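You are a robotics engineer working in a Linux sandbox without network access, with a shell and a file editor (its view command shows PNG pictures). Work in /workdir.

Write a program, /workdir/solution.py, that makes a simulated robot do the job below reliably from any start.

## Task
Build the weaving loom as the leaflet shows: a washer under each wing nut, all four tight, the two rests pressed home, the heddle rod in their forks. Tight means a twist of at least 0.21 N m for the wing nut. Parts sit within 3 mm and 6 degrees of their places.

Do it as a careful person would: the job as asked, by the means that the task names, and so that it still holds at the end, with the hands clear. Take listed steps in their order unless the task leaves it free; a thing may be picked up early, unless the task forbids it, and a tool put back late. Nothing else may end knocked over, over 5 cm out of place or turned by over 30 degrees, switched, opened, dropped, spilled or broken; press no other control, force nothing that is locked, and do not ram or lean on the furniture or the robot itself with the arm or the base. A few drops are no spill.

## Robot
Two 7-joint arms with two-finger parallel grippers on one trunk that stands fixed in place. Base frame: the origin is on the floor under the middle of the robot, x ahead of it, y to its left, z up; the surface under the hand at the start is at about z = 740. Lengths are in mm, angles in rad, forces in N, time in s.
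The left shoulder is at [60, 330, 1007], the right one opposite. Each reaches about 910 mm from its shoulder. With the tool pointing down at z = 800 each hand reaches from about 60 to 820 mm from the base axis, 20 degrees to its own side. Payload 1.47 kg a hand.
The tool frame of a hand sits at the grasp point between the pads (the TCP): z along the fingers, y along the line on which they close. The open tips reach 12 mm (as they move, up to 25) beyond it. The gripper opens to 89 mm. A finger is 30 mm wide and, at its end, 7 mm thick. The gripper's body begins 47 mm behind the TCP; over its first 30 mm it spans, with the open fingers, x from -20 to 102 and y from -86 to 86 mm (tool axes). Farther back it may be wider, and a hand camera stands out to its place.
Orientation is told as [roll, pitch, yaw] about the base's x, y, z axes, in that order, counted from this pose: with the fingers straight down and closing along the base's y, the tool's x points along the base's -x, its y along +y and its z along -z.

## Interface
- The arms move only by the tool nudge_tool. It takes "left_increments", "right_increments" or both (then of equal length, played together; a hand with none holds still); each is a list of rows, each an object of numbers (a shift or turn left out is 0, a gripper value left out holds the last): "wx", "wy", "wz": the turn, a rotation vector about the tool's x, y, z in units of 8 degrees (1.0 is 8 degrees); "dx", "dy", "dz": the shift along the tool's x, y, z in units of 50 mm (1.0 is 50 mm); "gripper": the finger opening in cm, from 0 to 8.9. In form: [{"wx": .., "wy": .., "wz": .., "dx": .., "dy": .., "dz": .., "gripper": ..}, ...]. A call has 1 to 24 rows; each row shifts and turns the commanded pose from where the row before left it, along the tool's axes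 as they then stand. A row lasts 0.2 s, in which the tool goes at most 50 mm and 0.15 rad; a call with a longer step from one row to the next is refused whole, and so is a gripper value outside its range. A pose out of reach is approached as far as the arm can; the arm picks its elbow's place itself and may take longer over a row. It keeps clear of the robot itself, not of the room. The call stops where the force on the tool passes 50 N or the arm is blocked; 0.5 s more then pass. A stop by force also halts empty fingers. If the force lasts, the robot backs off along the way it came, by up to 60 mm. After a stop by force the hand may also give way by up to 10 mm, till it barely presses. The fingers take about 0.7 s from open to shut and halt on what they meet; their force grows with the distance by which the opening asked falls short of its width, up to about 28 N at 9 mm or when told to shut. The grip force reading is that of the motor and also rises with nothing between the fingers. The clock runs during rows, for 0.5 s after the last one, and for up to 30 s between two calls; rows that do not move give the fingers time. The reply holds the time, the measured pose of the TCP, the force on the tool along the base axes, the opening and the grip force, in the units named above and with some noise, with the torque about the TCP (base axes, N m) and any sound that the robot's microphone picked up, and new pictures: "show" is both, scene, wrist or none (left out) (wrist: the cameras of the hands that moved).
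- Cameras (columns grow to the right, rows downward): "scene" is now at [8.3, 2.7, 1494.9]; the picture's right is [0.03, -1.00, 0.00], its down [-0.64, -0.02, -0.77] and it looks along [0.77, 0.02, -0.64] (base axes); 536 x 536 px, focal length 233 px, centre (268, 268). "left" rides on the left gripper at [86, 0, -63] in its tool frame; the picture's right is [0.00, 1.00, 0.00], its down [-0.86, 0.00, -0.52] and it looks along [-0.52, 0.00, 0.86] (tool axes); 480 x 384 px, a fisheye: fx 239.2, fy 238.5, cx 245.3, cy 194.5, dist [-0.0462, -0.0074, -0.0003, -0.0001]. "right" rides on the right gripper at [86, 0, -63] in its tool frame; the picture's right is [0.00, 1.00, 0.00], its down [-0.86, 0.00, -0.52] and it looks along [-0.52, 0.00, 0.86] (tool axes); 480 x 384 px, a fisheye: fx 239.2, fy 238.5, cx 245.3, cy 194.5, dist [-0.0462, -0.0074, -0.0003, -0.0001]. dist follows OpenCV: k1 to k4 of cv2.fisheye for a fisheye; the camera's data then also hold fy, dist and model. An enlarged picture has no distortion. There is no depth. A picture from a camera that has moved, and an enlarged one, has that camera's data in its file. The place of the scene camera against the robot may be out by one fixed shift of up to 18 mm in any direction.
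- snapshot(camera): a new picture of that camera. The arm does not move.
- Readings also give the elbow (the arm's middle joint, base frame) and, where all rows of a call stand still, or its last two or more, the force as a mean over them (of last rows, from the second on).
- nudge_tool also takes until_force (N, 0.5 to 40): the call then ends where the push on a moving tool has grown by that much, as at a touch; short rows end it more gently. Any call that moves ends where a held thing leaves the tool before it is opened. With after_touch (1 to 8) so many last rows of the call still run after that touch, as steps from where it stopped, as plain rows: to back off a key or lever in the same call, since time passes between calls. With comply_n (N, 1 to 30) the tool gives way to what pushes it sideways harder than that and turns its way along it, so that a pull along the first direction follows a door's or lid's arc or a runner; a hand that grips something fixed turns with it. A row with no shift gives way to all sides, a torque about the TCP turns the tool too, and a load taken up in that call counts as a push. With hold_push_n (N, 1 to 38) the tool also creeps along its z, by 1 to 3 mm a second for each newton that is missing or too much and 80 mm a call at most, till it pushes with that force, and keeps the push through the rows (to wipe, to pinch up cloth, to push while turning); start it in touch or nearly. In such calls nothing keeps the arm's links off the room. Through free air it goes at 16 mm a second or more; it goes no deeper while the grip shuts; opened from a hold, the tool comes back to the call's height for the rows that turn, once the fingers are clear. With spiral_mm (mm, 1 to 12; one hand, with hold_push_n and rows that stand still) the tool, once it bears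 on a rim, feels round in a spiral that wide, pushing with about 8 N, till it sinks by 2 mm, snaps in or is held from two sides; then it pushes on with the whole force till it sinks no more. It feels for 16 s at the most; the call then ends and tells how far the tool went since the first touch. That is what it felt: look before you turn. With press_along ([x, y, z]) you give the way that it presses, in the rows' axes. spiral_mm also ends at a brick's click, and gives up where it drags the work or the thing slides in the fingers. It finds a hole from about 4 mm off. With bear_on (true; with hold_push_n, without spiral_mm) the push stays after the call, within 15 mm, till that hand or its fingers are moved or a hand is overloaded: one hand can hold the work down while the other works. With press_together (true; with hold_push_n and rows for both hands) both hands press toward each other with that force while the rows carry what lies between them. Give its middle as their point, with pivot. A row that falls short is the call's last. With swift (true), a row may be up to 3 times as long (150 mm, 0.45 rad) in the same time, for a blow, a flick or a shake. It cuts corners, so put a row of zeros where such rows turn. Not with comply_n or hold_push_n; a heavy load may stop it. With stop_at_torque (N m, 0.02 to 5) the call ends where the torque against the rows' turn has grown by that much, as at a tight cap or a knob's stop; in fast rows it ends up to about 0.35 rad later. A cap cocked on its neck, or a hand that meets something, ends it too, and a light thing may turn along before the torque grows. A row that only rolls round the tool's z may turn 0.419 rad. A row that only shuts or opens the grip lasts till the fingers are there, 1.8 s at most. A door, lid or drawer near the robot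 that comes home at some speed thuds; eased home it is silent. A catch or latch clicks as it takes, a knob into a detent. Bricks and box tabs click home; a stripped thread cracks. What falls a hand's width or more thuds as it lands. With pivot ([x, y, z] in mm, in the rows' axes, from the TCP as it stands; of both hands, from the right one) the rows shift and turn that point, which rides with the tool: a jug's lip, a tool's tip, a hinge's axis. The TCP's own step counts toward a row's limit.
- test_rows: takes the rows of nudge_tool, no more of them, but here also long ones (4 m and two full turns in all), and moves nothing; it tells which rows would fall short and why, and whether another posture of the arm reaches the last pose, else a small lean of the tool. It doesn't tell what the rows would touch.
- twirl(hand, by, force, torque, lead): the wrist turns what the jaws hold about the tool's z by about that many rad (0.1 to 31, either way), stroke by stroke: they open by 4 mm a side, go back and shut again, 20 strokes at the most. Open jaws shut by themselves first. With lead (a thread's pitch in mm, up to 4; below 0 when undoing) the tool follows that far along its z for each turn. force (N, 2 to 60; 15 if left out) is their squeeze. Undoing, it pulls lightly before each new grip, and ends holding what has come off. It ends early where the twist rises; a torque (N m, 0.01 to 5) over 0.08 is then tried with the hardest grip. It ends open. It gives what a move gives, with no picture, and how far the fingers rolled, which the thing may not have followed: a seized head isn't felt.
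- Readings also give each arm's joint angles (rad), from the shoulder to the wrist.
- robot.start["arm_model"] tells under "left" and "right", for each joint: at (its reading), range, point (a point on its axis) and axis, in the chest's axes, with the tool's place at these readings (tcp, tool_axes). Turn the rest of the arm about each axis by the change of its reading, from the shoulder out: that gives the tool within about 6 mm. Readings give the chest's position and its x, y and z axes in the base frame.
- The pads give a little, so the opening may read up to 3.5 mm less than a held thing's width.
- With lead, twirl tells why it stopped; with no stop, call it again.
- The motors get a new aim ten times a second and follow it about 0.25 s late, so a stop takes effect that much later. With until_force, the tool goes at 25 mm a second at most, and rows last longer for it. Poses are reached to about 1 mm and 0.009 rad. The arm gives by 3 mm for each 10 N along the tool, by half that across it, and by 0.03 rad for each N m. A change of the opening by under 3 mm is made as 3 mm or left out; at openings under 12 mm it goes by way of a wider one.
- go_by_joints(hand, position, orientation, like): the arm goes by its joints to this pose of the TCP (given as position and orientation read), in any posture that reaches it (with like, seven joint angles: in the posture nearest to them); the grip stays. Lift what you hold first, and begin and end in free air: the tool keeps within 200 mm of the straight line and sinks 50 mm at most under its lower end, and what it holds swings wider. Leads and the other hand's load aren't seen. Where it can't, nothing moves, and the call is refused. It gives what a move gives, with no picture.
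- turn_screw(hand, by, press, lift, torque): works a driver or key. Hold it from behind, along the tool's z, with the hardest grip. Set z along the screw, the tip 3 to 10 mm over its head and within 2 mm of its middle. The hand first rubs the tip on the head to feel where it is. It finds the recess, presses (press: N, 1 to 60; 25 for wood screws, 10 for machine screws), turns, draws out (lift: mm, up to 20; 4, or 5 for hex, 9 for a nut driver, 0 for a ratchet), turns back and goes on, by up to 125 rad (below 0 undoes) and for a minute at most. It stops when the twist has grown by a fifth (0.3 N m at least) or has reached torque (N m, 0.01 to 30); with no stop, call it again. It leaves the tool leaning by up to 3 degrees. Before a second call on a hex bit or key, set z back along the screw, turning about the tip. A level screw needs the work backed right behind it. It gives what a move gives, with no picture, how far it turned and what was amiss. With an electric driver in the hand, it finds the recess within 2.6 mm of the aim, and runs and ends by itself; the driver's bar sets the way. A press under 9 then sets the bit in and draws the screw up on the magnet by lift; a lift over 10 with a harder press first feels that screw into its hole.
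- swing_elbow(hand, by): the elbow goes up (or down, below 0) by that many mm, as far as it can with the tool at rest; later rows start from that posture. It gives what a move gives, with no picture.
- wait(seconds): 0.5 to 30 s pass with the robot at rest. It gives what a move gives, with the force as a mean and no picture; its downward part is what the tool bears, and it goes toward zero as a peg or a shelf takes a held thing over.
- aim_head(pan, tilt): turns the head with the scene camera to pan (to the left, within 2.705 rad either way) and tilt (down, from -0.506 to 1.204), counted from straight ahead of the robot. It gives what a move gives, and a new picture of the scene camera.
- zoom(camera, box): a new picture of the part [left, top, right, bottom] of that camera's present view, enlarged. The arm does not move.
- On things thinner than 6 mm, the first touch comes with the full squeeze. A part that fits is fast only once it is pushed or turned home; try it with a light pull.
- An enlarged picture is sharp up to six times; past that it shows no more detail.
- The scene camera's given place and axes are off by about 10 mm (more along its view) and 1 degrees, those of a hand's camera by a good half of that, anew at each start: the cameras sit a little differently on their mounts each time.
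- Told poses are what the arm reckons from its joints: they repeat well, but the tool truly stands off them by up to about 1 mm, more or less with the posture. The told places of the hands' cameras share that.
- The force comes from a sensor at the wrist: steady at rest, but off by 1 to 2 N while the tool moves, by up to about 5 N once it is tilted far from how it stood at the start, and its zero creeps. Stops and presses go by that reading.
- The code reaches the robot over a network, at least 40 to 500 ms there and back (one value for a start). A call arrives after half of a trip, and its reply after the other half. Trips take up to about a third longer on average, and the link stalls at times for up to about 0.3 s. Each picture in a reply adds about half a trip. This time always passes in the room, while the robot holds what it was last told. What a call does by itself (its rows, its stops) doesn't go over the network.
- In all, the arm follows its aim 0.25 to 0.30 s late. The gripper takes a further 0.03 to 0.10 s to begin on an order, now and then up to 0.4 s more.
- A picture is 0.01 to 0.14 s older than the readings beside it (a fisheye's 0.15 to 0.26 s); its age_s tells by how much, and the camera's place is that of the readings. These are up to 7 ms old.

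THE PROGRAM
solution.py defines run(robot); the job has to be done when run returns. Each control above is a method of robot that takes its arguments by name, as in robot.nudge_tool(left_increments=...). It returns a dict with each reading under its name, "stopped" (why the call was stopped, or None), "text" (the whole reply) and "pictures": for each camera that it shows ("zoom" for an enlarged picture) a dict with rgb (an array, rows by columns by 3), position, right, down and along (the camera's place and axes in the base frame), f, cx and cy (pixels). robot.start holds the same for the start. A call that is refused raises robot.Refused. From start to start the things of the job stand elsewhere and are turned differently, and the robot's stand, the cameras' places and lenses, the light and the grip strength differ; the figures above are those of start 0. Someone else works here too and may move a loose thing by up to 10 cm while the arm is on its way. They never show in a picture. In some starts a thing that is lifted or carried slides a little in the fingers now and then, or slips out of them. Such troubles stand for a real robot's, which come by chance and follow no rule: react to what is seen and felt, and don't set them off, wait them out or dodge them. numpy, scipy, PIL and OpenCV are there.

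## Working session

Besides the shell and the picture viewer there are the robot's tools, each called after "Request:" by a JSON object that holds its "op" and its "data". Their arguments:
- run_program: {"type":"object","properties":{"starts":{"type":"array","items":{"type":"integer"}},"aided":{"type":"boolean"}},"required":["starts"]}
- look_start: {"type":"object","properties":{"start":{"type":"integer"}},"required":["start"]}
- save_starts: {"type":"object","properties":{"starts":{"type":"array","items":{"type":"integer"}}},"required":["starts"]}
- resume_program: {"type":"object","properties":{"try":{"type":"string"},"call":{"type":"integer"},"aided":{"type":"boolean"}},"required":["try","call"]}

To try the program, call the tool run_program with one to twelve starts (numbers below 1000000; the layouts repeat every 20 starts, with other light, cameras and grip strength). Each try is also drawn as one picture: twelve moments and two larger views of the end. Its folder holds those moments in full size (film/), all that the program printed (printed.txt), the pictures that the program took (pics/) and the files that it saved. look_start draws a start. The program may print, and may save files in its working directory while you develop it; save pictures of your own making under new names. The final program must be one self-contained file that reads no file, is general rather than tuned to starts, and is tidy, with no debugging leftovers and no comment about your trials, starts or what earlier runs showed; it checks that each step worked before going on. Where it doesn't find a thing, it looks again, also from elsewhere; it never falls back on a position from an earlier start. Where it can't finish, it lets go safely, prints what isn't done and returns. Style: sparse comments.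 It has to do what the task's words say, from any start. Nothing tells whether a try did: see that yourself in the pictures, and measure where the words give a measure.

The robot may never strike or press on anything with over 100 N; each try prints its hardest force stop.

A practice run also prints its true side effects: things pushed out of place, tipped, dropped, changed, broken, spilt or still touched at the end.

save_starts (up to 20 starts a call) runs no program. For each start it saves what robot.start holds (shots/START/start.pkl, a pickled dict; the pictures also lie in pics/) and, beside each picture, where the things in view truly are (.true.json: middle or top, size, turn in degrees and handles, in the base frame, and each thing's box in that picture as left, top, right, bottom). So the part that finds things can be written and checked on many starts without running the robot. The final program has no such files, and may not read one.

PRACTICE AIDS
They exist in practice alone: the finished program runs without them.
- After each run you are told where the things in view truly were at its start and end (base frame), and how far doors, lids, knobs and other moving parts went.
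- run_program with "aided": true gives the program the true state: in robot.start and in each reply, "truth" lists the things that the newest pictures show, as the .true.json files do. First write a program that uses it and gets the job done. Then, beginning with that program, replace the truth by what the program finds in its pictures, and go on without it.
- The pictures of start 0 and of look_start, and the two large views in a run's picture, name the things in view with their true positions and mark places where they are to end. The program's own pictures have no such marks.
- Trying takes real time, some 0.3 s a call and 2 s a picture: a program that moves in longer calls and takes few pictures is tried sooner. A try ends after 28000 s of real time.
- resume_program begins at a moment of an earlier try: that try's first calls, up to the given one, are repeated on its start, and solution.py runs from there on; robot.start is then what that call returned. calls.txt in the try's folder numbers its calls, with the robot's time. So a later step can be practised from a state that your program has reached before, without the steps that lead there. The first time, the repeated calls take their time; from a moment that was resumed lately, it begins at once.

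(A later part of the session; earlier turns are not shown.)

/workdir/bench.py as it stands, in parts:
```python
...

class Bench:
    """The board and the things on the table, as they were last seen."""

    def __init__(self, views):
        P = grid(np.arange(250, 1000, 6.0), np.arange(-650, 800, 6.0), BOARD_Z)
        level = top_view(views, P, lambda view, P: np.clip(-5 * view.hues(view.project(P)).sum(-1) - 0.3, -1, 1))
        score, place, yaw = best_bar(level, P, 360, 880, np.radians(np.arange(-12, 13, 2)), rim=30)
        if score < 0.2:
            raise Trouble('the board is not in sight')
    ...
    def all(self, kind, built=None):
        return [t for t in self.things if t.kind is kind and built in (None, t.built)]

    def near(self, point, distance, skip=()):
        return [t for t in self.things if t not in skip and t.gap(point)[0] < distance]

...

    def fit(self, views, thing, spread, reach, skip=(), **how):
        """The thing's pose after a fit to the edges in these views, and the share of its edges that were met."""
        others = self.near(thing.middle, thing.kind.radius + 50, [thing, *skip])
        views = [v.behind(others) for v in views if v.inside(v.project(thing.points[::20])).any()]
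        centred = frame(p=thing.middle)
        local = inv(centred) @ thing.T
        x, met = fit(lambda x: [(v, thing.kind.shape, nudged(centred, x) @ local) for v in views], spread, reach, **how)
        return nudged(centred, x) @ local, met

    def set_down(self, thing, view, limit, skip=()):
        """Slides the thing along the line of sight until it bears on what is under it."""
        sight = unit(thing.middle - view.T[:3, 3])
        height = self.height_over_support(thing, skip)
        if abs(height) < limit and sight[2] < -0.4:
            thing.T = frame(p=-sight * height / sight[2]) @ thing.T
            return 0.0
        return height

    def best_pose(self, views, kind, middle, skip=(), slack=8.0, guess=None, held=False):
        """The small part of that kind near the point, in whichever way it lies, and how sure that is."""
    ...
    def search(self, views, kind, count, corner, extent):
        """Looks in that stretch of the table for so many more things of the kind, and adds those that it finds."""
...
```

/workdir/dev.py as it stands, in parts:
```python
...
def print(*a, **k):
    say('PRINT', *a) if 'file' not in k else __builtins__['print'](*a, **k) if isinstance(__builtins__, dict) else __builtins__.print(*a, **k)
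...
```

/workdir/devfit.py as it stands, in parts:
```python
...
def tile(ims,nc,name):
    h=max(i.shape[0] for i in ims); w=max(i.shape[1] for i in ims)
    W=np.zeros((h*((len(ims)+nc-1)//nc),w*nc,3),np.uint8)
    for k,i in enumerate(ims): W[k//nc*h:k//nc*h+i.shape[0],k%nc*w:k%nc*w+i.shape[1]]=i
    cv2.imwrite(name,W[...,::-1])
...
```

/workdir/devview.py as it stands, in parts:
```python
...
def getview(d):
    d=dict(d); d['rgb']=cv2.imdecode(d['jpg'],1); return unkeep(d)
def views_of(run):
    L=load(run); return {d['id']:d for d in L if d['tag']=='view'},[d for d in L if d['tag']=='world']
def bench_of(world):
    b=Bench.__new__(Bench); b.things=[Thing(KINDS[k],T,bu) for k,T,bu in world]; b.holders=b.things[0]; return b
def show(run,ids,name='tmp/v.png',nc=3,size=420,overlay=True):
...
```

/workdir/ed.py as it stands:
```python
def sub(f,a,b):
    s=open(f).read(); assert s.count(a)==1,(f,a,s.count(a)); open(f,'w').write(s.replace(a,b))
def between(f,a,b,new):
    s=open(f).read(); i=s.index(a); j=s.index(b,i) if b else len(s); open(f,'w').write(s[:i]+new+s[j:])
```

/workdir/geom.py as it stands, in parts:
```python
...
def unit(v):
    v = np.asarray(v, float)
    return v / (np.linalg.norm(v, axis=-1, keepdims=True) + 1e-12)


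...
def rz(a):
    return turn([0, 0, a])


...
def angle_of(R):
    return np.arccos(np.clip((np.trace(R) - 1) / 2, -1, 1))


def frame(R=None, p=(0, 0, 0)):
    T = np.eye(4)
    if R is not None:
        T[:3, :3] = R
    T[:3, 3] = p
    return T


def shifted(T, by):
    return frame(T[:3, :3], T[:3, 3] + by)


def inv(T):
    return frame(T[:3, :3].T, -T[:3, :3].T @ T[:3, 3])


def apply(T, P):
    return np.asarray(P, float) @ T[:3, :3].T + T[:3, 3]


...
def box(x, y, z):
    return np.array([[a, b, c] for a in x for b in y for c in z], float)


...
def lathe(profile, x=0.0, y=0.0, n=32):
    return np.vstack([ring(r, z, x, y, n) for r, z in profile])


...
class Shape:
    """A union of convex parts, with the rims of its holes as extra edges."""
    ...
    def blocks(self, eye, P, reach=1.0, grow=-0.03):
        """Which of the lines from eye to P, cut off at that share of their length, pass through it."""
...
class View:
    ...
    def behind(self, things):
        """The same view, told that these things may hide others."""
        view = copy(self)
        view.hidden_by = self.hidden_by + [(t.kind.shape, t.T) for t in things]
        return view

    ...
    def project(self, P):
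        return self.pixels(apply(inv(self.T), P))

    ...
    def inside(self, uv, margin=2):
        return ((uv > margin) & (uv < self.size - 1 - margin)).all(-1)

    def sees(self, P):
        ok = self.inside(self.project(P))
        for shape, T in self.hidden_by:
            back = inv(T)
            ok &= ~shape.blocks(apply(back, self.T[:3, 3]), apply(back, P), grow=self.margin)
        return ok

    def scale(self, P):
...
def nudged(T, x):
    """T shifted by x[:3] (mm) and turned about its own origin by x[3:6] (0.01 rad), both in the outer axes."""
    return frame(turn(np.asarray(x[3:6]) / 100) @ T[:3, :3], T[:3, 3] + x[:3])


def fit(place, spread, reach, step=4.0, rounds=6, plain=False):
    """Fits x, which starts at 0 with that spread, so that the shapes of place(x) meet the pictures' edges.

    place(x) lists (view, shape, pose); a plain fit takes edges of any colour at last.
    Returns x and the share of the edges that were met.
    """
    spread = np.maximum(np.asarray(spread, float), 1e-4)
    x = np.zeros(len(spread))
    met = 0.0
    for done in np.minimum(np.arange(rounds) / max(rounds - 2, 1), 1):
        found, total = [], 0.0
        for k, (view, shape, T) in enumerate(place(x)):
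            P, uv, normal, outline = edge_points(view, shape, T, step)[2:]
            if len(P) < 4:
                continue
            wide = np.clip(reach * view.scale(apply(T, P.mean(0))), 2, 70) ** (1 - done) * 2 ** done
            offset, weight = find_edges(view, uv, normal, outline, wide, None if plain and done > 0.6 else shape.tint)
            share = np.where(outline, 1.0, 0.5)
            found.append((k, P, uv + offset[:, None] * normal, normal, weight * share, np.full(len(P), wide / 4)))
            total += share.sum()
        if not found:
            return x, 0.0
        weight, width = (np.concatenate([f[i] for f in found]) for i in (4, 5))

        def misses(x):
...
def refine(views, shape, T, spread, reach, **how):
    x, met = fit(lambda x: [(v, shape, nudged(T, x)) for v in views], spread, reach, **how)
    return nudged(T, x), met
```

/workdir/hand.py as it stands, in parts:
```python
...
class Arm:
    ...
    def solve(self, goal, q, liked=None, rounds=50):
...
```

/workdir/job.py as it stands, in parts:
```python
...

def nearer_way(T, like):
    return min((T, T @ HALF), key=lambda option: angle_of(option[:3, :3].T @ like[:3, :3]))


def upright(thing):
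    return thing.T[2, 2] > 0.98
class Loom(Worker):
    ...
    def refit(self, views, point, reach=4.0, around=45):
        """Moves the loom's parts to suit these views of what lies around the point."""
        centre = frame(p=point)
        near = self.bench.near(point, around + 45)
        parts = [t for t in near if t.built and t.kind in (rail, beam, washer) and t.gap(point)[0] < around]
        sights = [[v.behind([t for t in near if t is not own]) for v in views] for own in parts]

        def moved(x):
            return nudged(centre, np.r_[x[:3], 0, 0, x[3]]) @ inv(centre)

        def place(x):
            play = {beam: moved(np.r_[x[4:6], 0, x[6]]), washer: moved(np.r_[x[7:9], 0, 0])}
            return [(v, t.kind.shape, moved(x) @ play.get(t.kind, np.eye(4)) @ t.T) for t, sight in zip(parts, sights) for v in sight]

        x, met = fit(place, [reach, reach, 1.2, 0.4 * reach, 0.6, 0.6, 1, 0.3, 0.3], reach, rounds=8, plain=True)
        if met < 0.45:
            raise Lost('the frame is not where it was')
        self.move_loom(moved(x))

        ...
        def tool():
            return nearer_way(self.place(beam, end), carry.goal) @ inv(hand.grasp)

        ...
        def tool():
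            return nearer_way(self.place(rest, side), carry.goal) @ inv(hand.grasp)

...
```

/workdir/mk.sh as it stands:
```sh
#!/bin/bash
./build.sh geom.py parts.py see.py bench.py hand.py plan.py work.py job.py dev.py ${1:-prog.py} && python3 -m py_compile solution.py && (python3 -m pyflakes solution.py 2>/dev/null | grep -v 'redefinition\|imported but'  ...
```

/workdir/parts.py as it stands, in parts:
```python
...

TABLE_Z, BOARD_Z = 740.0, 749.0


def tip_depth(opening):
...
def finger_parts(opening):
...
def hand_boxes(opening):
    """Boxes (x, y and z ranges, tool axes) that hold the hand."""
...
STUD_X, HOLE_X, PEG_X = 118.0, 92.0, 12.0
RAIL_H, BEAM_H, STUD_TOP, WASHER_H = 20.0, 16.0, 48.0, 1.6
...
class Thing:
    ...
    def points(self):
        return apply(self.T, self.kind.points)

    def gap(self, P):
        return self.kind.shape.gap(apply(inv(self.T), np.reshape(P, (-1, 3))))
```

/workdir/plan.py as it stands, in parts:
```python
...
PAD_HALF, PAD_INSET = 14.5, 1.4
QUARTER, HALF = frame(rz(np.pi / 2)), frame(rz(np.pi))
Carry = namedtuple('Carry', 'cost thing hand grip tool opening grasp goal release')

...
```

View /workdir/tmp/v.png

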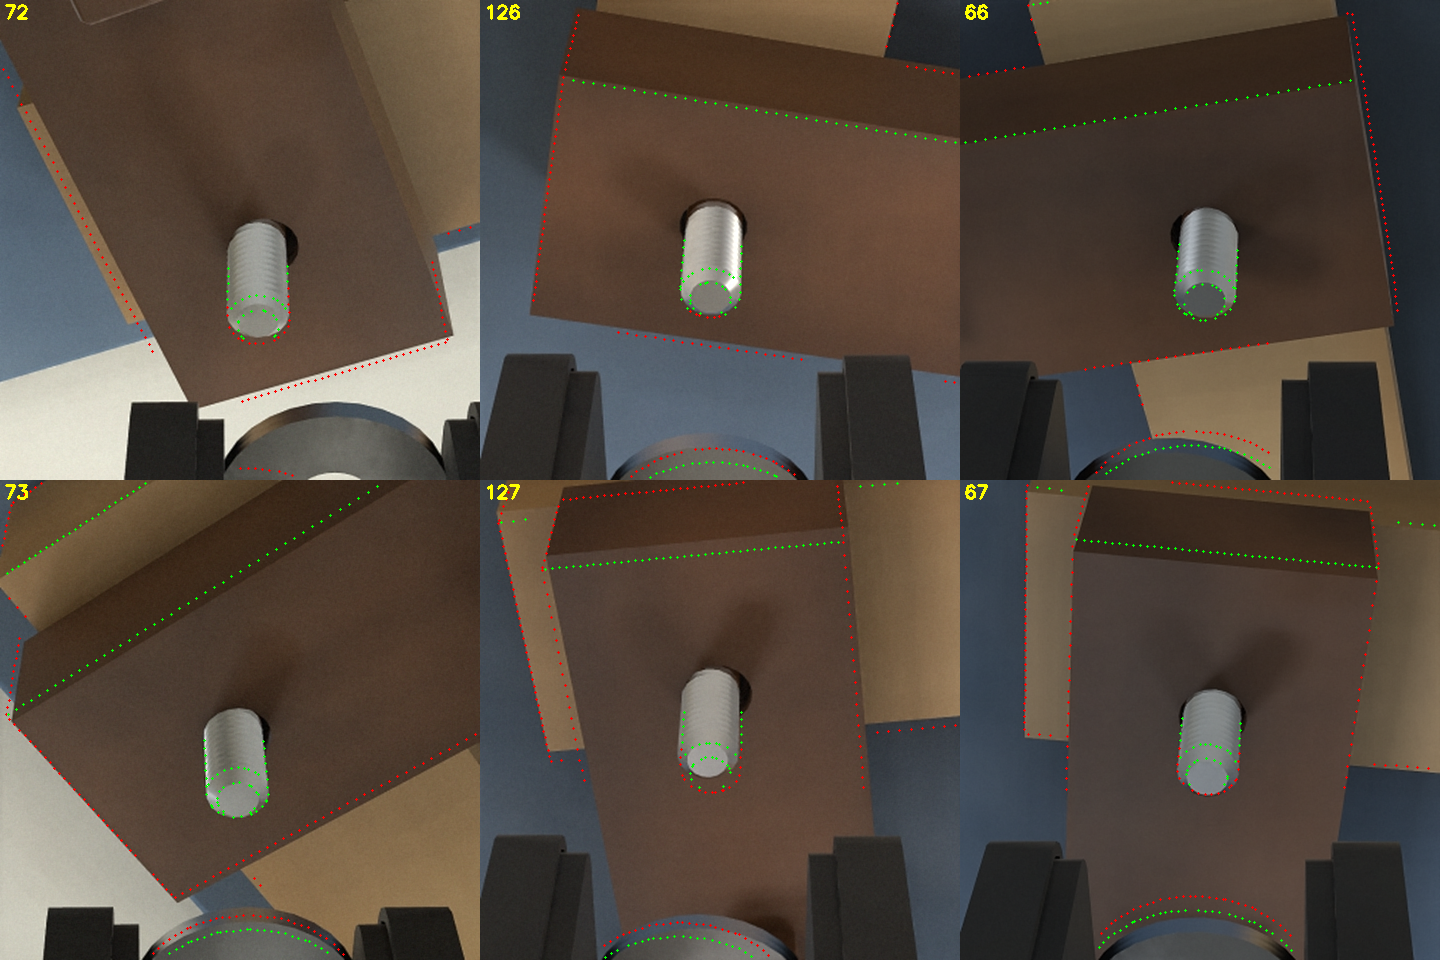

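```bash
cd /workdir; python3 - <<'E'
from ed import *
sub('geom.py','''        ok = self.inside(self.project(P))
        for shape, T in self.hidden_by:
            back = inv(T)
            ok &= ~shape.blocks(apply(back, self.T[:3, 3]), apply(back, P), grow=self.margin)
        return ok
''','''        ok, eye = self.inside(self.project(P)), self.T[:3, 3]
        for k, (shape, T) in enumerate(self.hidden_by):
            back, ends = inv(T), P + 3 * (k > 0) * unit(eye - P)
            ok &= ~shape.blocks(apply(back, eye), apply(back, ends), grow=self.margin)
        return ok
''')
sub('geom.py','rounds=6, plain=False):','rounds=6, tinted=1.0):')
sub('geom.py','a plain fit takes edges of any colour at last.','tinted is the share of the rounds that heed the shapes\' colours.')
sub('geom.py','None if plain and done > 0.6 else shape.tint)','shape.tint if done < 1.01 * tinted else None)')
E
grep -n 'def unkeep' -A14 devfit.py; cat > t_sight.py <<'E'
from devview import *
import re,glob
np.set_printoptions(precision=2,suppress=True,linewidth=200)
def sightings(run):
    L=open(run+'/dev.log').read().split('\n'); out=[]; on=False
    for i,l in enumerate(L):
        if 'STEP 6' in l: on=True
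        m=re.search(r'refit v(\d+)',l)
        if m and on and i+1<len(L) and 'stock' not in ' '.join(L[i+1:i+2]):
            nxt=[re.search(r'lower (\S+)',x) for x in L[i+1:i+5]]; nxt=[float(x.group(1)) for x in nxt if x]
            out.append((int(m.group(1)),nxt[0] if nxt else 99,float(l.split()[-1])))
    return out
if __name__=='__main__':
  for run in sorted(glob.glob('runs/021_*')):
    V,W=views_of(run)
    for i,low,met in sightings(run)[:6]:
        if abs(V[i]['time']-V[i+1]['time'])<1.5: continue
        b=bench_of(V[i]['world']); rails=[t for t in b.all(rail) if t.built]
        tops=np.vstack([apply(t.T,[(s*STUD_X,0,STUD_TOP) for s in (1,-1)]) for t in rails]); top=tops[np.linalg.norm(tops-V[i]['tool'][:3,3],axis=1).argmin()].copy(); top[2]=797
        res=[]
        for j in (i,i+1):
            v=getview(V[j]); sh=Shape([lathe([(3,-9),(3,-1),(2,0)],n=20)],only=lambda P,o:o&(P[:,2]>-8.5))
            best=max((refine([v],sh,frame(p=top+V[j]['tool'][:3,:3]@[d,0,0]),[3,3,0,0,0,0],2.5,step=2,rounds=8) for d in (0,2,-2)),key=lambda f:f[1])
            res.append((best[0][:3,3],best[1],V[j]['tool'][:3,:3]))
        A=(res[0][2]-res[1][2])[:2,:2]; e=np.linalg.solve(A,(res[0][0]-res[1][0])[:2])
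        used=[w for w in W if w['id']>i+1][0]['world']; t2=np.vstack([apply(T,[(s*STUD_X,0,STUD_TOP) for s in (1,-1)]) for k,T,bu in used if k=='rail' and bu]); t2=t2[np.linalg.norm(t2-top,axis=1).argmin()]
        true=res[1][0][:2]-res[1][2][:2,:2]@[e[0],0]
        print(run[-3:],i,V[i]['hand'][0],top[:2].round(),'e',e,'met',round(res[0][1],2),round(res[1][1],2),'used-true',res[1][2][:2,:2].T@(t2[:2]-true),'z',round(t2[2]-797,1),'low',low,met)
E
python3 t_sight.py
```

```text
56:def unkeep(d):
57-    v=View.__new__(View); v.rgb=d['rgb']; v.T=d['T']; v.told=d['told']; v.f=d['f']; v.c=d['c']; v.k=d['k']; v.tool=d['tool']; v.cast=d.get('cast',np.array([-0.14,-0.15]))
58-    v.size=np.array(v.rgb.shape[1::-1]); v.smooth=cv2.GaussianBlur(v.rgb.astype(np.float32),(0,0),0.8); v.hidden_by=[]; v.margin=1.5
59-    if 'opening' in d:
60-        from parts import hand_boxes
61-        v.hidden_by=[(Shape([box(*b) for b in hand_boxes(d['opening'])[[0,2,5,6,7,8,9,10]]]),v.tool)]
62-    return v
63-np.set_printoptions(precision=2,suppress=True,linewidth=170)
64-
65-def load(run):
66-    out=[]
67-    with open(run+'/log.pkl','rb') as f:
68-        while True:
69-            try: d=pickle.load(f)
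70-            except (EOFError,pickle.UnpicklingError): return out
131 74 l [718. 330.] e [ 0.18 -0.83] met 1.0 0.76 used-true [-0.75 -0.13] z -0.7 low 0.28 0.64
131 98 l [718. 336.] e [ 5.01 -0.71] met 0.68 0.43 used-true [3.31 0.86] z -0.4 low 7.97 0.23
131 120 l [719. 335.] e [ 0.96 -3.53] met 0.3 0.53 used-true [0.65 1.98] z -0.6 low 7.98 0.24
131 142 l [719. 335.] e [ 0.78 -4.8 ] met 0.25 0.43 used-true [1.31 1.25] z -0.9 low 8.01 0.26
131 164 l [718. 337.] e [-0.16 -2.87] met 0.15 0.43 used-true [ 0.76 -0.12] z -0.3 low 7.92 0.23
132 66 l [678. 220.] e [ 1.35 -0.25] met 1.0 0.83 used-true [ 0.12 -0.13] z -1.3 low 0.11 0.57
132 72 r [494. 221.] e [ 1.01 -0.65] met 1.0 0.99 used-true [0.45 0.07] z -0.7 low 6.36 0.72
132 75 r [493. 221.] e [ 1.14 -0.33] met 1.0 1.0 used-true [0.27 0.02] z -1.0 low -0.03 0.77
132 99 r [494. 221.] e [ 1.19 -0.45] met 0.64 0.81 used-true [ 0.3  -0.08] z -1.0 low 6.79 0.7
132 102 r [493. 221.] e [ 1.08 -0.22] met 0.57 0.51 used-true [ 0.14 -0.24] z -1.1 low 0.73 0.72
132 126 r [496. 222.] e [ 0.31 -0.04] met 0.4 0.69 used-true [-0.04 -0.02] z -0.4 low 0.85 0.82
135 66 l [676. 319.] e [-0.09  0.24] met 1.0 0.93 used-true [ 0.15 -0.01] z 0.3 low -0.16 0.62
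135 90 l [675. 319.] e [0.03 0.1 ] met 0.71 0.9 used-true [ 0.05 -0.05] z 0.4 low -0.82 0.66
135 96 l [492. 318.] e [-0.05  0.38] met 1.0 1.0 used-true [-0.4  -0.06] z -0.2 low 6.41 0.67
135 99 l [491. 318.] e [0.01 0.6 ] met 1.0 1.0 used-true [-0.59 -0.16] z -0.6 low 2.8 0.64
135 105 r [676.  84.] e [ 1.   -0.21] met 1.0 0.76 used-true [0.16 0.03] z 0.3 low 0.89 0.69
137 70 l [679. 215.] e [-4.23 -1.27] met 0.3 0.93 used-true [-4.92  0.14] z -0.1 low 0.32 0.65
137 76 r [492. 215.] e [0.35 0.13] met 1.0 0.94 used-true [-0.02 -0.02] z -0.3 low 0.14 0.86
137 100 r [491. 214.] e [0.52 0.01] met 0.55 0.8 used-true [ 0.07 -0.01] z -0.4 low 0.5 0.79
137 124 r [491. 214.] e [-0.08 -0.43] met 0.26 0.61 used-true [ 0.75 -0.03] z -0.5 low 0.68 0.68
140 90 l [717. 329.] e [1.54 0.26] met 1.0 0.91 used-true [0.13 0.01] z -1.2 low 5.97 0.6
140 93 l [716. 328.] e [1.54 0.03] met 1.0 0.9 used-true [0.03 0.01] z -0.9 low -0.81 0.79
140 99 l [532. 326.] e [0.88 0.02] met 0.96 1.0 used-true [ 0.09 -0.  ] z -1.1 low 0.48 0.88
140 123 l [531. 327.] e [0.67 0.65] met 0.97 0.87 used-true [-0.03 -0.04] z -1.3 low 0.84 0.84
140 151 l [531. 328.] e [ 0.26 -0.12] met 0.67 0.57 used-true [-0.12 -0.14] z -1.3 low 0.17 0.78
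142 104 l [678. 314.] e [0.75 0.64] met 1.0 0.88 used-true [-0.6  -0.76] z 1.0 low 7.68 0.45
142 126 l [677. 313.] e [0.8  0.89] met 1.0 0.89 used-true [-0.58  0.22] z 0.7 low 5.64 0.48
142 129 l [678. 313.] e [0.93 1.05] met 1.0 0.88 used-true [-0.85 -0.34] z -1.8 low 0.76 0.51
142 135 l [493. 313.] e [0.88 0.49] met 1.0 1.0 used-true [-0.37 -0.3 ] z -1.8 low 0.22 0.54
142 160 r [493. 309.] e [3.38 0.58] met 0.4 0.29 used-true [ 5.03 -1.47] z 0.5 low -0.07 0.54
142 184 l [493. 310.] e [0.56 0.39] met 0.82 0.58 used-true [-0.32  0.03] z -0.2 low 6.61 0.7
143 74 l [728. 359.] e [ 1.65 -0.28] met 1.0 0.73 used-true [-0.25  0.15] z -1.9 low -0.41 0.82
143 98 l [728. 359.] e [ 2.02 -1.26] met 0.9 0.91 used-true [-0.98  0.25] z -1.8 low 0.17 0.51
143 122 l [729. 358.] e [ 0.03 -0.93] met 0.88 0.5 used-true [0.76 0.18] z -2.3 low 0.7 0.73
143 146 l [729. 359.] e [ 3.63 -4.32] met 0.87 0.29 used-true [-2.18  1.61] z -2.3 low 2.28 0.6
144 78 l [677. 320.] e [ 1.78 -0.2 ] met 1.0 0.78 used-true [-0.06 -0.19] z -1.7 low 0.18 0.65
144 84 l [494. 319.] e [1.49 0.13] met 0.98 0.99 used-true [-0.12 -0.11] z -1.6 low 0.34 0.66
144 108 l [494. 319.] e [ 1.63 -0.24] met 1.0 0.82 used-true [-0.16 -0.1 ] z -1.5 low -0.29 0.77
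144 114 r [679.  83.] e [1.21 0.02] met 1.0 1.0 used-true [0.37 0.78] z -1.3 low 8.13 0.42
144 136 r [679.  84.] e [-0.04 -0.86] met 1.0 1.0 used-true [-0.52  0.68] z 0.3 low 7.9 0.39
144 158 r [679.  84.] e [-0.29 -0.57] met 1.0 1.0 used-true [0.24 0.73] z 0.3 low 8.12 0.29
146 66 l [676. 219.] e [-0.11 -0.12] met 1.0 0.91 used-true [0.09 0.  ] z 0.4 low -0.44 0.76
146 72 r [491. 219.] e [0.44 0.02] met 1.0 0.95 used-true [-0.49  0.18] z 0.2 low 7.42 0.42
146 94 r [490. 219.] e [ 0.53 -0.32] met 1.0 0.98 used-true [0.23 0.02] z -0.2 low 0.09 0.68
146 118 r [490. 220.] e [0.43 0.02] met 0.65 0.85 used-true [-0.03  0.01] z -0.2 low 0.45 0.74
146 142 r [489. 219.] e [-0.65 -0.99] met 0.54 0.6 used-true [ 0.35 -0.01] z 0.2 low -0.47 0.57
147 66 l [676. 320.] e [ 0.51 -0.41] met 0.94 0.87 used-true [ 0.28 -0.18] z -0.7 low -0.28 0.6
147 72 l [493. 320.] e [ 0.5  -0.31] met 0.97 1.0 used-true [ 0.2  -0.01] z -0.4 low 0.54 0.67
147 78 l [677.  84.] e [ 0.58 -0.48] met 1.0 0.9 used-true [ 0.36 -0.04] z 0.1 low 0.06 0.51
147 84 r [495.  83.] e [ 0.81 -0.49] met 1.0 0.97 used-true [-0.4   0.18] z -1.2 low -0.42 0.64
147 102 l [676. 318.] e [ 0.53 -0.64] met 0.85 0.94 used-true [ 0.58 -0.04] z 0.5 low -2.6 0.64
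147 172 l [675.  90.] e [2.53 2.3 ] met 0.22 0.3 used-true [1.54 3.41] z -0.5 low -1.27 0.54
148 66 l [679. 168.] e [ 1.11 -0.03] met 1.0 0.81 used-true [ 0.11 -0.01] z -0.9 low 0.16 0.7
148 72 r [496. 169.] e [ 1.86 -0.19] met 1.0 1.0 used-true [-0.18 -0.32] z -2.2 low 0.41 0.61
148 78 r [679. -69.] e [ 1.71 -0.12] met 0.87 0.92 used-true [0.23 0.3 ] z -1.6 low 5.2 0.63
148 81 r [680. -69.] e [1.93 0.2 ] met 0.87 0.92 used-true [-0.17  0.09] z -2.0 low 5.33 0.62
148 84 r [679. -69.] e [ 1.82 -0.03] met 0.85 0.89 used-true [0.05 0.19] z -1.8 low 0.54 0.82
148 108 r [680. -68.] e [ 2.06 -0.09] met 0.83 0.9 used-true [0.22 0.29] z -2.0 low 5.29 0.69
```

```bash
cd /workdir; cp job.py old/job_021.py; cp work.py old/work_021.py; cp bench.py old/bench_021.py; sed -i 's/plain=True/tinted=0.6/g' work.py job.py bench.py; python3 - <<'E'
from ed import *
between('bench.py','    def fit(self, views, thing','    def set_down','''    def fit(self, views, thing, spread, reach, skip=(), axes=None, **how):
        """The thing's pose after a fit to the edges in these views, and the share of its edges that were met."""
        others = self.near(thing.middle, thing.kind.radius + 50, [thing, *skip])
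        views = [v.behind(others) for v in views if v.inside(v.project(thing.points[::20])).any()]
        centred = frame(axes, thing.middle)

        def moved(x):
            return centred @ nudged(np.eye(4), x) @ inv(centred) @ thing.T

        x, met = fit(lambda x: [(v, thing.kind.shape, moved(x)) for v in views], spread, reach, **how)
        return moved(x), met

    def held_pose(self, views, thing, pinched):
        """The pose of a thing between the fingers, where it may have slid or turned, and how sure that is."""
        axes, long = views[0].tool[:3, :3], thing.kind.radius > 60
        spread = [0.7, 0.7, 0.5, 1, 1, 1] if pinched else [2, 1, 2] + ([2, 4, 2] if long else [10, 12, 10])
        far, step = (9, 4) if long else (2.5, 2 if pinched else 4)
        starts = [(0, 0, 2, 0.6), (0, 0, 2, 0), (0, 0, 2 * far, 0.6), (0, 0, 2 * far, 0)]
        starts += [(x * far, z * far / 2, far, 0) for x, z in ((1, 0), (-1, 0), (0, 1), (0, -1))]
        best = thing.T, 0.0
        for x, z, reach, tinted in starts:
            trial = Thing(thing.kind, shifted(thing.T, axes @ [x, 0, z]))
            wide = np.array(spread) * (3 if reach > far else 1)
            trial.T = self.fit(views, trial, wide, reach, [thing], axes, step=step, rounds=8, tinted=tinted)[0]
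            T, met = self.fit(views, trial, spread, 1.2, [thing], axes, tinted=0)
            best = (T, met) if met > best[1] + 0.05 else best
            if best[1] > 0.8:
                return best
        if thing.kind in (nut, rest) and not pinched:
            trial = self.best_pose(views, thing.kind, thing.middle, [thing], held=True)[0]
            T, met = self.fit(views, trial, spread, 1.2, [thing], axes, tinted=0)
            best = (nearer_way(T, thing.T), met) if met > best[1] + 0.05 else best
        return best

''')
sub('bench.py','class Bench:','''def nearer_way(T, like):
    return min((T, T @ HALF), key=lambda option: angle_of(option[:3, :3].T @ like[:3, :3]))


class Bench:''')
sub('plan.py','QUARTER, HALF = frame(rz(np.pi / 2)), frame(rz(np.pi))\n','')
sub('parts.py','TABLE_Z, BOARD_Z = 740.0, 749.0\n','TABLE_Z, BOARD_Z = 740.0, 749.0\nQUARTER, HALF = frame(rz(np.pi / 2)), frame(rz(np.pi))\n')
sub('devfit.py','''        from parts import hand_boxes
        v.hidden_by=[(Shape([box(*b) for b in hand_boxes(d['opening'])[[0,2,5,6,7,8,9,10]]]),v.tool)]
''','''        from parts import hand_boxes, finger_parts
        v.hidden_by=[(Shape(finger_parts(d['opening'])+[box(*b) for b in hand_boxes(d['opening'])[[0,2,7,10]]]),v.tool)]; v.margin=0.3 if d['opening']<5 else 1.5
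''')
E
cat > t_reg.py <<'E'
from devview import *
import re,glob,time
np.set_printoptions(precision=1,suppress=True,linewidth=200)
def six(T): return np.r_[T[:3,3], Rot.from_matrix(T[:3,:3]).as_rotvec()*100]
stats={}
for run in sorted(glob.glob('runs/'+sys.argv[1]+'*')):
    V,W=views_of(run)
    for l in open(run+'/dev.log'):
        m=re.search(r'regard v(\d+) \w w (\S+) (\[.*?\])',l)
        if not m: continue
        i=int(m.group(1)); d=V[i]; b=bench_of(d['world']); tool=d['tool']
        thing=min((t for t in b.things[1:] if not t.built),key=lambda t:t.gap(apply(tool,[0,0,20]))[0])
        views=[getview(V[j]) for j in range(i,i+1+(thing.kind.radius>60))]
        old=[w for w in W if w['id']>i][0]['world'][b.things.index(thing)][1]
        t=time.process_time(); T,met=b.held_pose(views,thing,d['opening']<5); t=time.process_time()-t
        om=float(l.split()[-1]); diff=tool[:3,:3].T@(apply(T,thing.kind.middle)-apply(old,thing.kind.middle))
        stats.setdefault(thing.kind.name+' p'*(d['opening']<5),[]).append((met,om,t))
        if met<0.8 or np.abs(diff).max()>0.6: print(run[-3:],i,thing.kind.name,d['opening'],f'met {met:.2f} old {om:.2f} t {t:.1f}','new-old',diff,'new-prior',tool[:3,:3].T@(apply(T,thing.kind.middle)-thing.middle),round(angle_of(T[:3,:3].T@thing.T[:3,:3]),2))
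for k,s in stats.items(): s=np.array(s); print(k,len(s),(100*np.percentile(s[:,0],[0,10,50])).round(),(100*np.percentile(s[:,1],[0,10,50])).round(),s[:,2].mean())
E
python3 t_reg.py 021
```

```text
130 40 rail 31.9 met 0.95 old 0.99 t 0.2 new-old [ 1.  -0.3 -1. ] new-prior [ 1.  -0.6 -1.1] 0.01
131 48 rail 32.0 met 0.97 old 0.99 t 0.3 new-old [ 1.   0.2 -0.9] new-prior [-0.2 -0.1 -1. ] 0.02
142 96 beam 31.3 met 0.96 old 0.99 t 0.2 new-old [ 0.1 -0.2  0.9] new-prior [-0.1  1.   1.8] 0.02
143 50 beam 31.8 met 0.00 old 0.98 t 0.1 new-old [0. 0. 0.] new-prior [0. 0. 0.] 0.0
144 50 heddle rod 32.0 met 0.00 old 1.00 t 0.1 new-old [0. 0. 0.] new-prior [0. 0. 0.] 0.0
144 60 beam 30.0 met 0.82 old 0.62 t 0.2 new-old [-5.3 -0.1  0.3] new-prior [-3.9  0.1  0.5] 0.01
144 66 beam 30.0 met 0.97 old 0.57 t 0.2 new-old [-11.6  -8.6 -17.4] new-prior [ 0.  -0.1  0.1] 0.0
144 68 beam 30.0 met 0.54 old 0.54 t 2.1 new-old [-0.2  0.  -0.2] new-prior [ 0.5 -0.4  5.2] 0.05
144 72 beam 30.0 met 0.51 old 0.53 t 2.2 new-old [1.2 0.3 1.1] new-prior [ 3.8 -0.2 10.5] 0.1
144 113 washer 18.0 met 0.79 old 0.79 t 0.6 new-old [ 0. -0. -0.] new-prior [ 0.6 -0.2 -0.5] 0.03
144 135 washer 18.0 met 0.79 old 0.79 t 0.7 new-old [-0. -0.  0.] new-prior [ 1.  -0.4 -1.2] 0.01
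144 157 washer 18.0 met 0.79 old 0.79 t 0.6 new-old [-0.  0.  0.] new-prior [ 0.9 -0.4 -0.9] 0.01
144 213 rest 40.0 met 0.48 old 0.48 t 2.6 new-old [-0. -0.  0.] new-prior [-1.3  0.1  1.4] 0.02
144 214 rest 40.0 met 0.53 old 0.52 t 2.3 new-old [ 0.1  0.  -0.1] new-prior [ 0.1 -1.   0.4] 0.02
147 101 wing nut 2.7 met 0.71 old 0.69 t 0.5 new-old [-0.  0.  0.] new-prior [ 0.1 -1.4  0.4] 0.01
147 174 wing nut 2.7 met 0.79 old 0.73 t 0.5 new-old [ 0.2  0.1 -0.2] new-prior [ 0.8 -0.2 -0.2] 0.01
147 238 wing nut 2.7 met 0.79 old 0.71 t 0.5 new-old [-0.5  0.   0.7] new-prior [-0.6 -1.2  0.9] 0.01
148 80 washer 18.0 met 1.00 old 0.51 t 0.3 new-old [ 3.5  0.2 -2.3] new-prior [ 1.1 -0.2 -0.4] 0.01
148 83 washer 18.0 met 0.52 old 0.52 t 0.5 new-old [-0.1 -0.   0.1] new-prior [ 0.9 -0.4  0.1] 0.04
148 110 washer 18.0 met 0.51 old 0.52 t 0.6 new-old [ 0.1 -0.  -0.1] new-prior [-2.8 -0.6  2.5] 0.06
148 113 washer 18.0 met 0.52 old 0.52 t 0.6 new-old [-0.1 -0.   0.1] new-prior [ 1.1 -0.3  0. ] 0.04
148 116 washer 18.0 met 0.51 old 0.52 t 0.5 new-old [-0. -0.  0.] new-prior [ 0.8 -0.3 -0.2] 0.03
148 119 washer 18.0 met 0.52 old 0.51 t 0.5 new-old [ 0.1  0.  -0. ] new-prior [ 1.1 -0.3 -0.3] 0.04
148 145 washer 18.0 met 0.52 old 0.52 t 0.6 new-old [-0. -0.  0.] new-prior [-2.4 -0.6  2.2] 0.01
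148 148 washer 18.0 met 0.52 old 0.52 t 0.5 new-old [ 0.  0. -0.] new-prior [ 0.7 -0.2  0.2] 0.03
rail 48 [90. 94. 98.] [91. 94. 98.] 0.3596912195625001
beam 55 [  0.  96. 100.] [ 53.  96. 100.] 0.26466513187272706
washer 111 [51. 82. 94.] [51. 80. 93.] 0.14386386863063055
wing nut 12 [81. 82. 86.] [81. 83. 85.] 0.09542637250000041
heddle rod 1 [0. 0. 0.] [100. 100. 100.] 0.08595785099999986
rest 2 [48. 49. 51.] [48. 48. 50.] 2.4308596279999968
wing nut p 7 [71. 76. 81.] [69. 70. 73.] 0.27151710242857013
```

```bash
cd /workdir; python3 - <<'E'
from devview import *
ims=[]
for run,ids in (('144',[213,214]),('147',[101,174,238]),('148',[83])):
    show('runs/021_start'+run,ids,'tmp/w.png',nc=len(ids),size=440)
    im=cv2.imread('tmp/w.png')[...,::-1]; ims+=[im[:,440*k:440*k+440] for k in range(len(ids))]
tile(ims,3,'tmp/v.png')
E
grep 'regard.* w 2\.' runs/021_start147/dev.log | cut -c1-150
```

```text
 524.1 #337 regard v101 l w 2.7 [ 0.3 -0.2 34.6] yaw 0.1 tilt 179.7 d [-0.2  0.2 -0.3 -0.2  0.3  0.4] met 0.69
 534.9 #345 regard v104 l w 2.7 [ 0.1 -0.1 34.8] yaw -0.0 tilt 179.7 d [-0.2 -0.1 -0.3 -0.  -0.2  0.2] met 0.84
 936.9 #559 regard v171 l w 2.7 [-0.3 -0.  34.3] yaw 179.9 tilt 179.4 d [-0.  -0.  -0.4  0.3  0.7  0.3] met 0.70
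 950.4 #567 regard v174 l w 2.7 [-0.3  0.1 34.3] yaw 179.9 tilt 179.1 d [-0.   0.1  0.1  0.3  0.3 -0.1] met 0.73
1311.4 #772 regard v238 l w 2.7 [-0.2  0.1 34.4] yaw -0.2 tilt 179.4 d [-0.1 -0.1  0.  -0.2 -0.6  0.3] met 0.71
1411.2 #836 regard v264 l w 2.7 [-0.1  0.  33.8] yaw -0.1 tilt 179.5 d [-0.5 -0.  -0.2 -0.6 -0.1  0.5] met 0.82
1421.4 #844 regard v267 l w 2.7 [-0.1 -0.  33.9] yaw -0.1 tilt 179.7 d [-0.1  0.1 -0.1  0.4 -0.1  0.1] met 0.82
```

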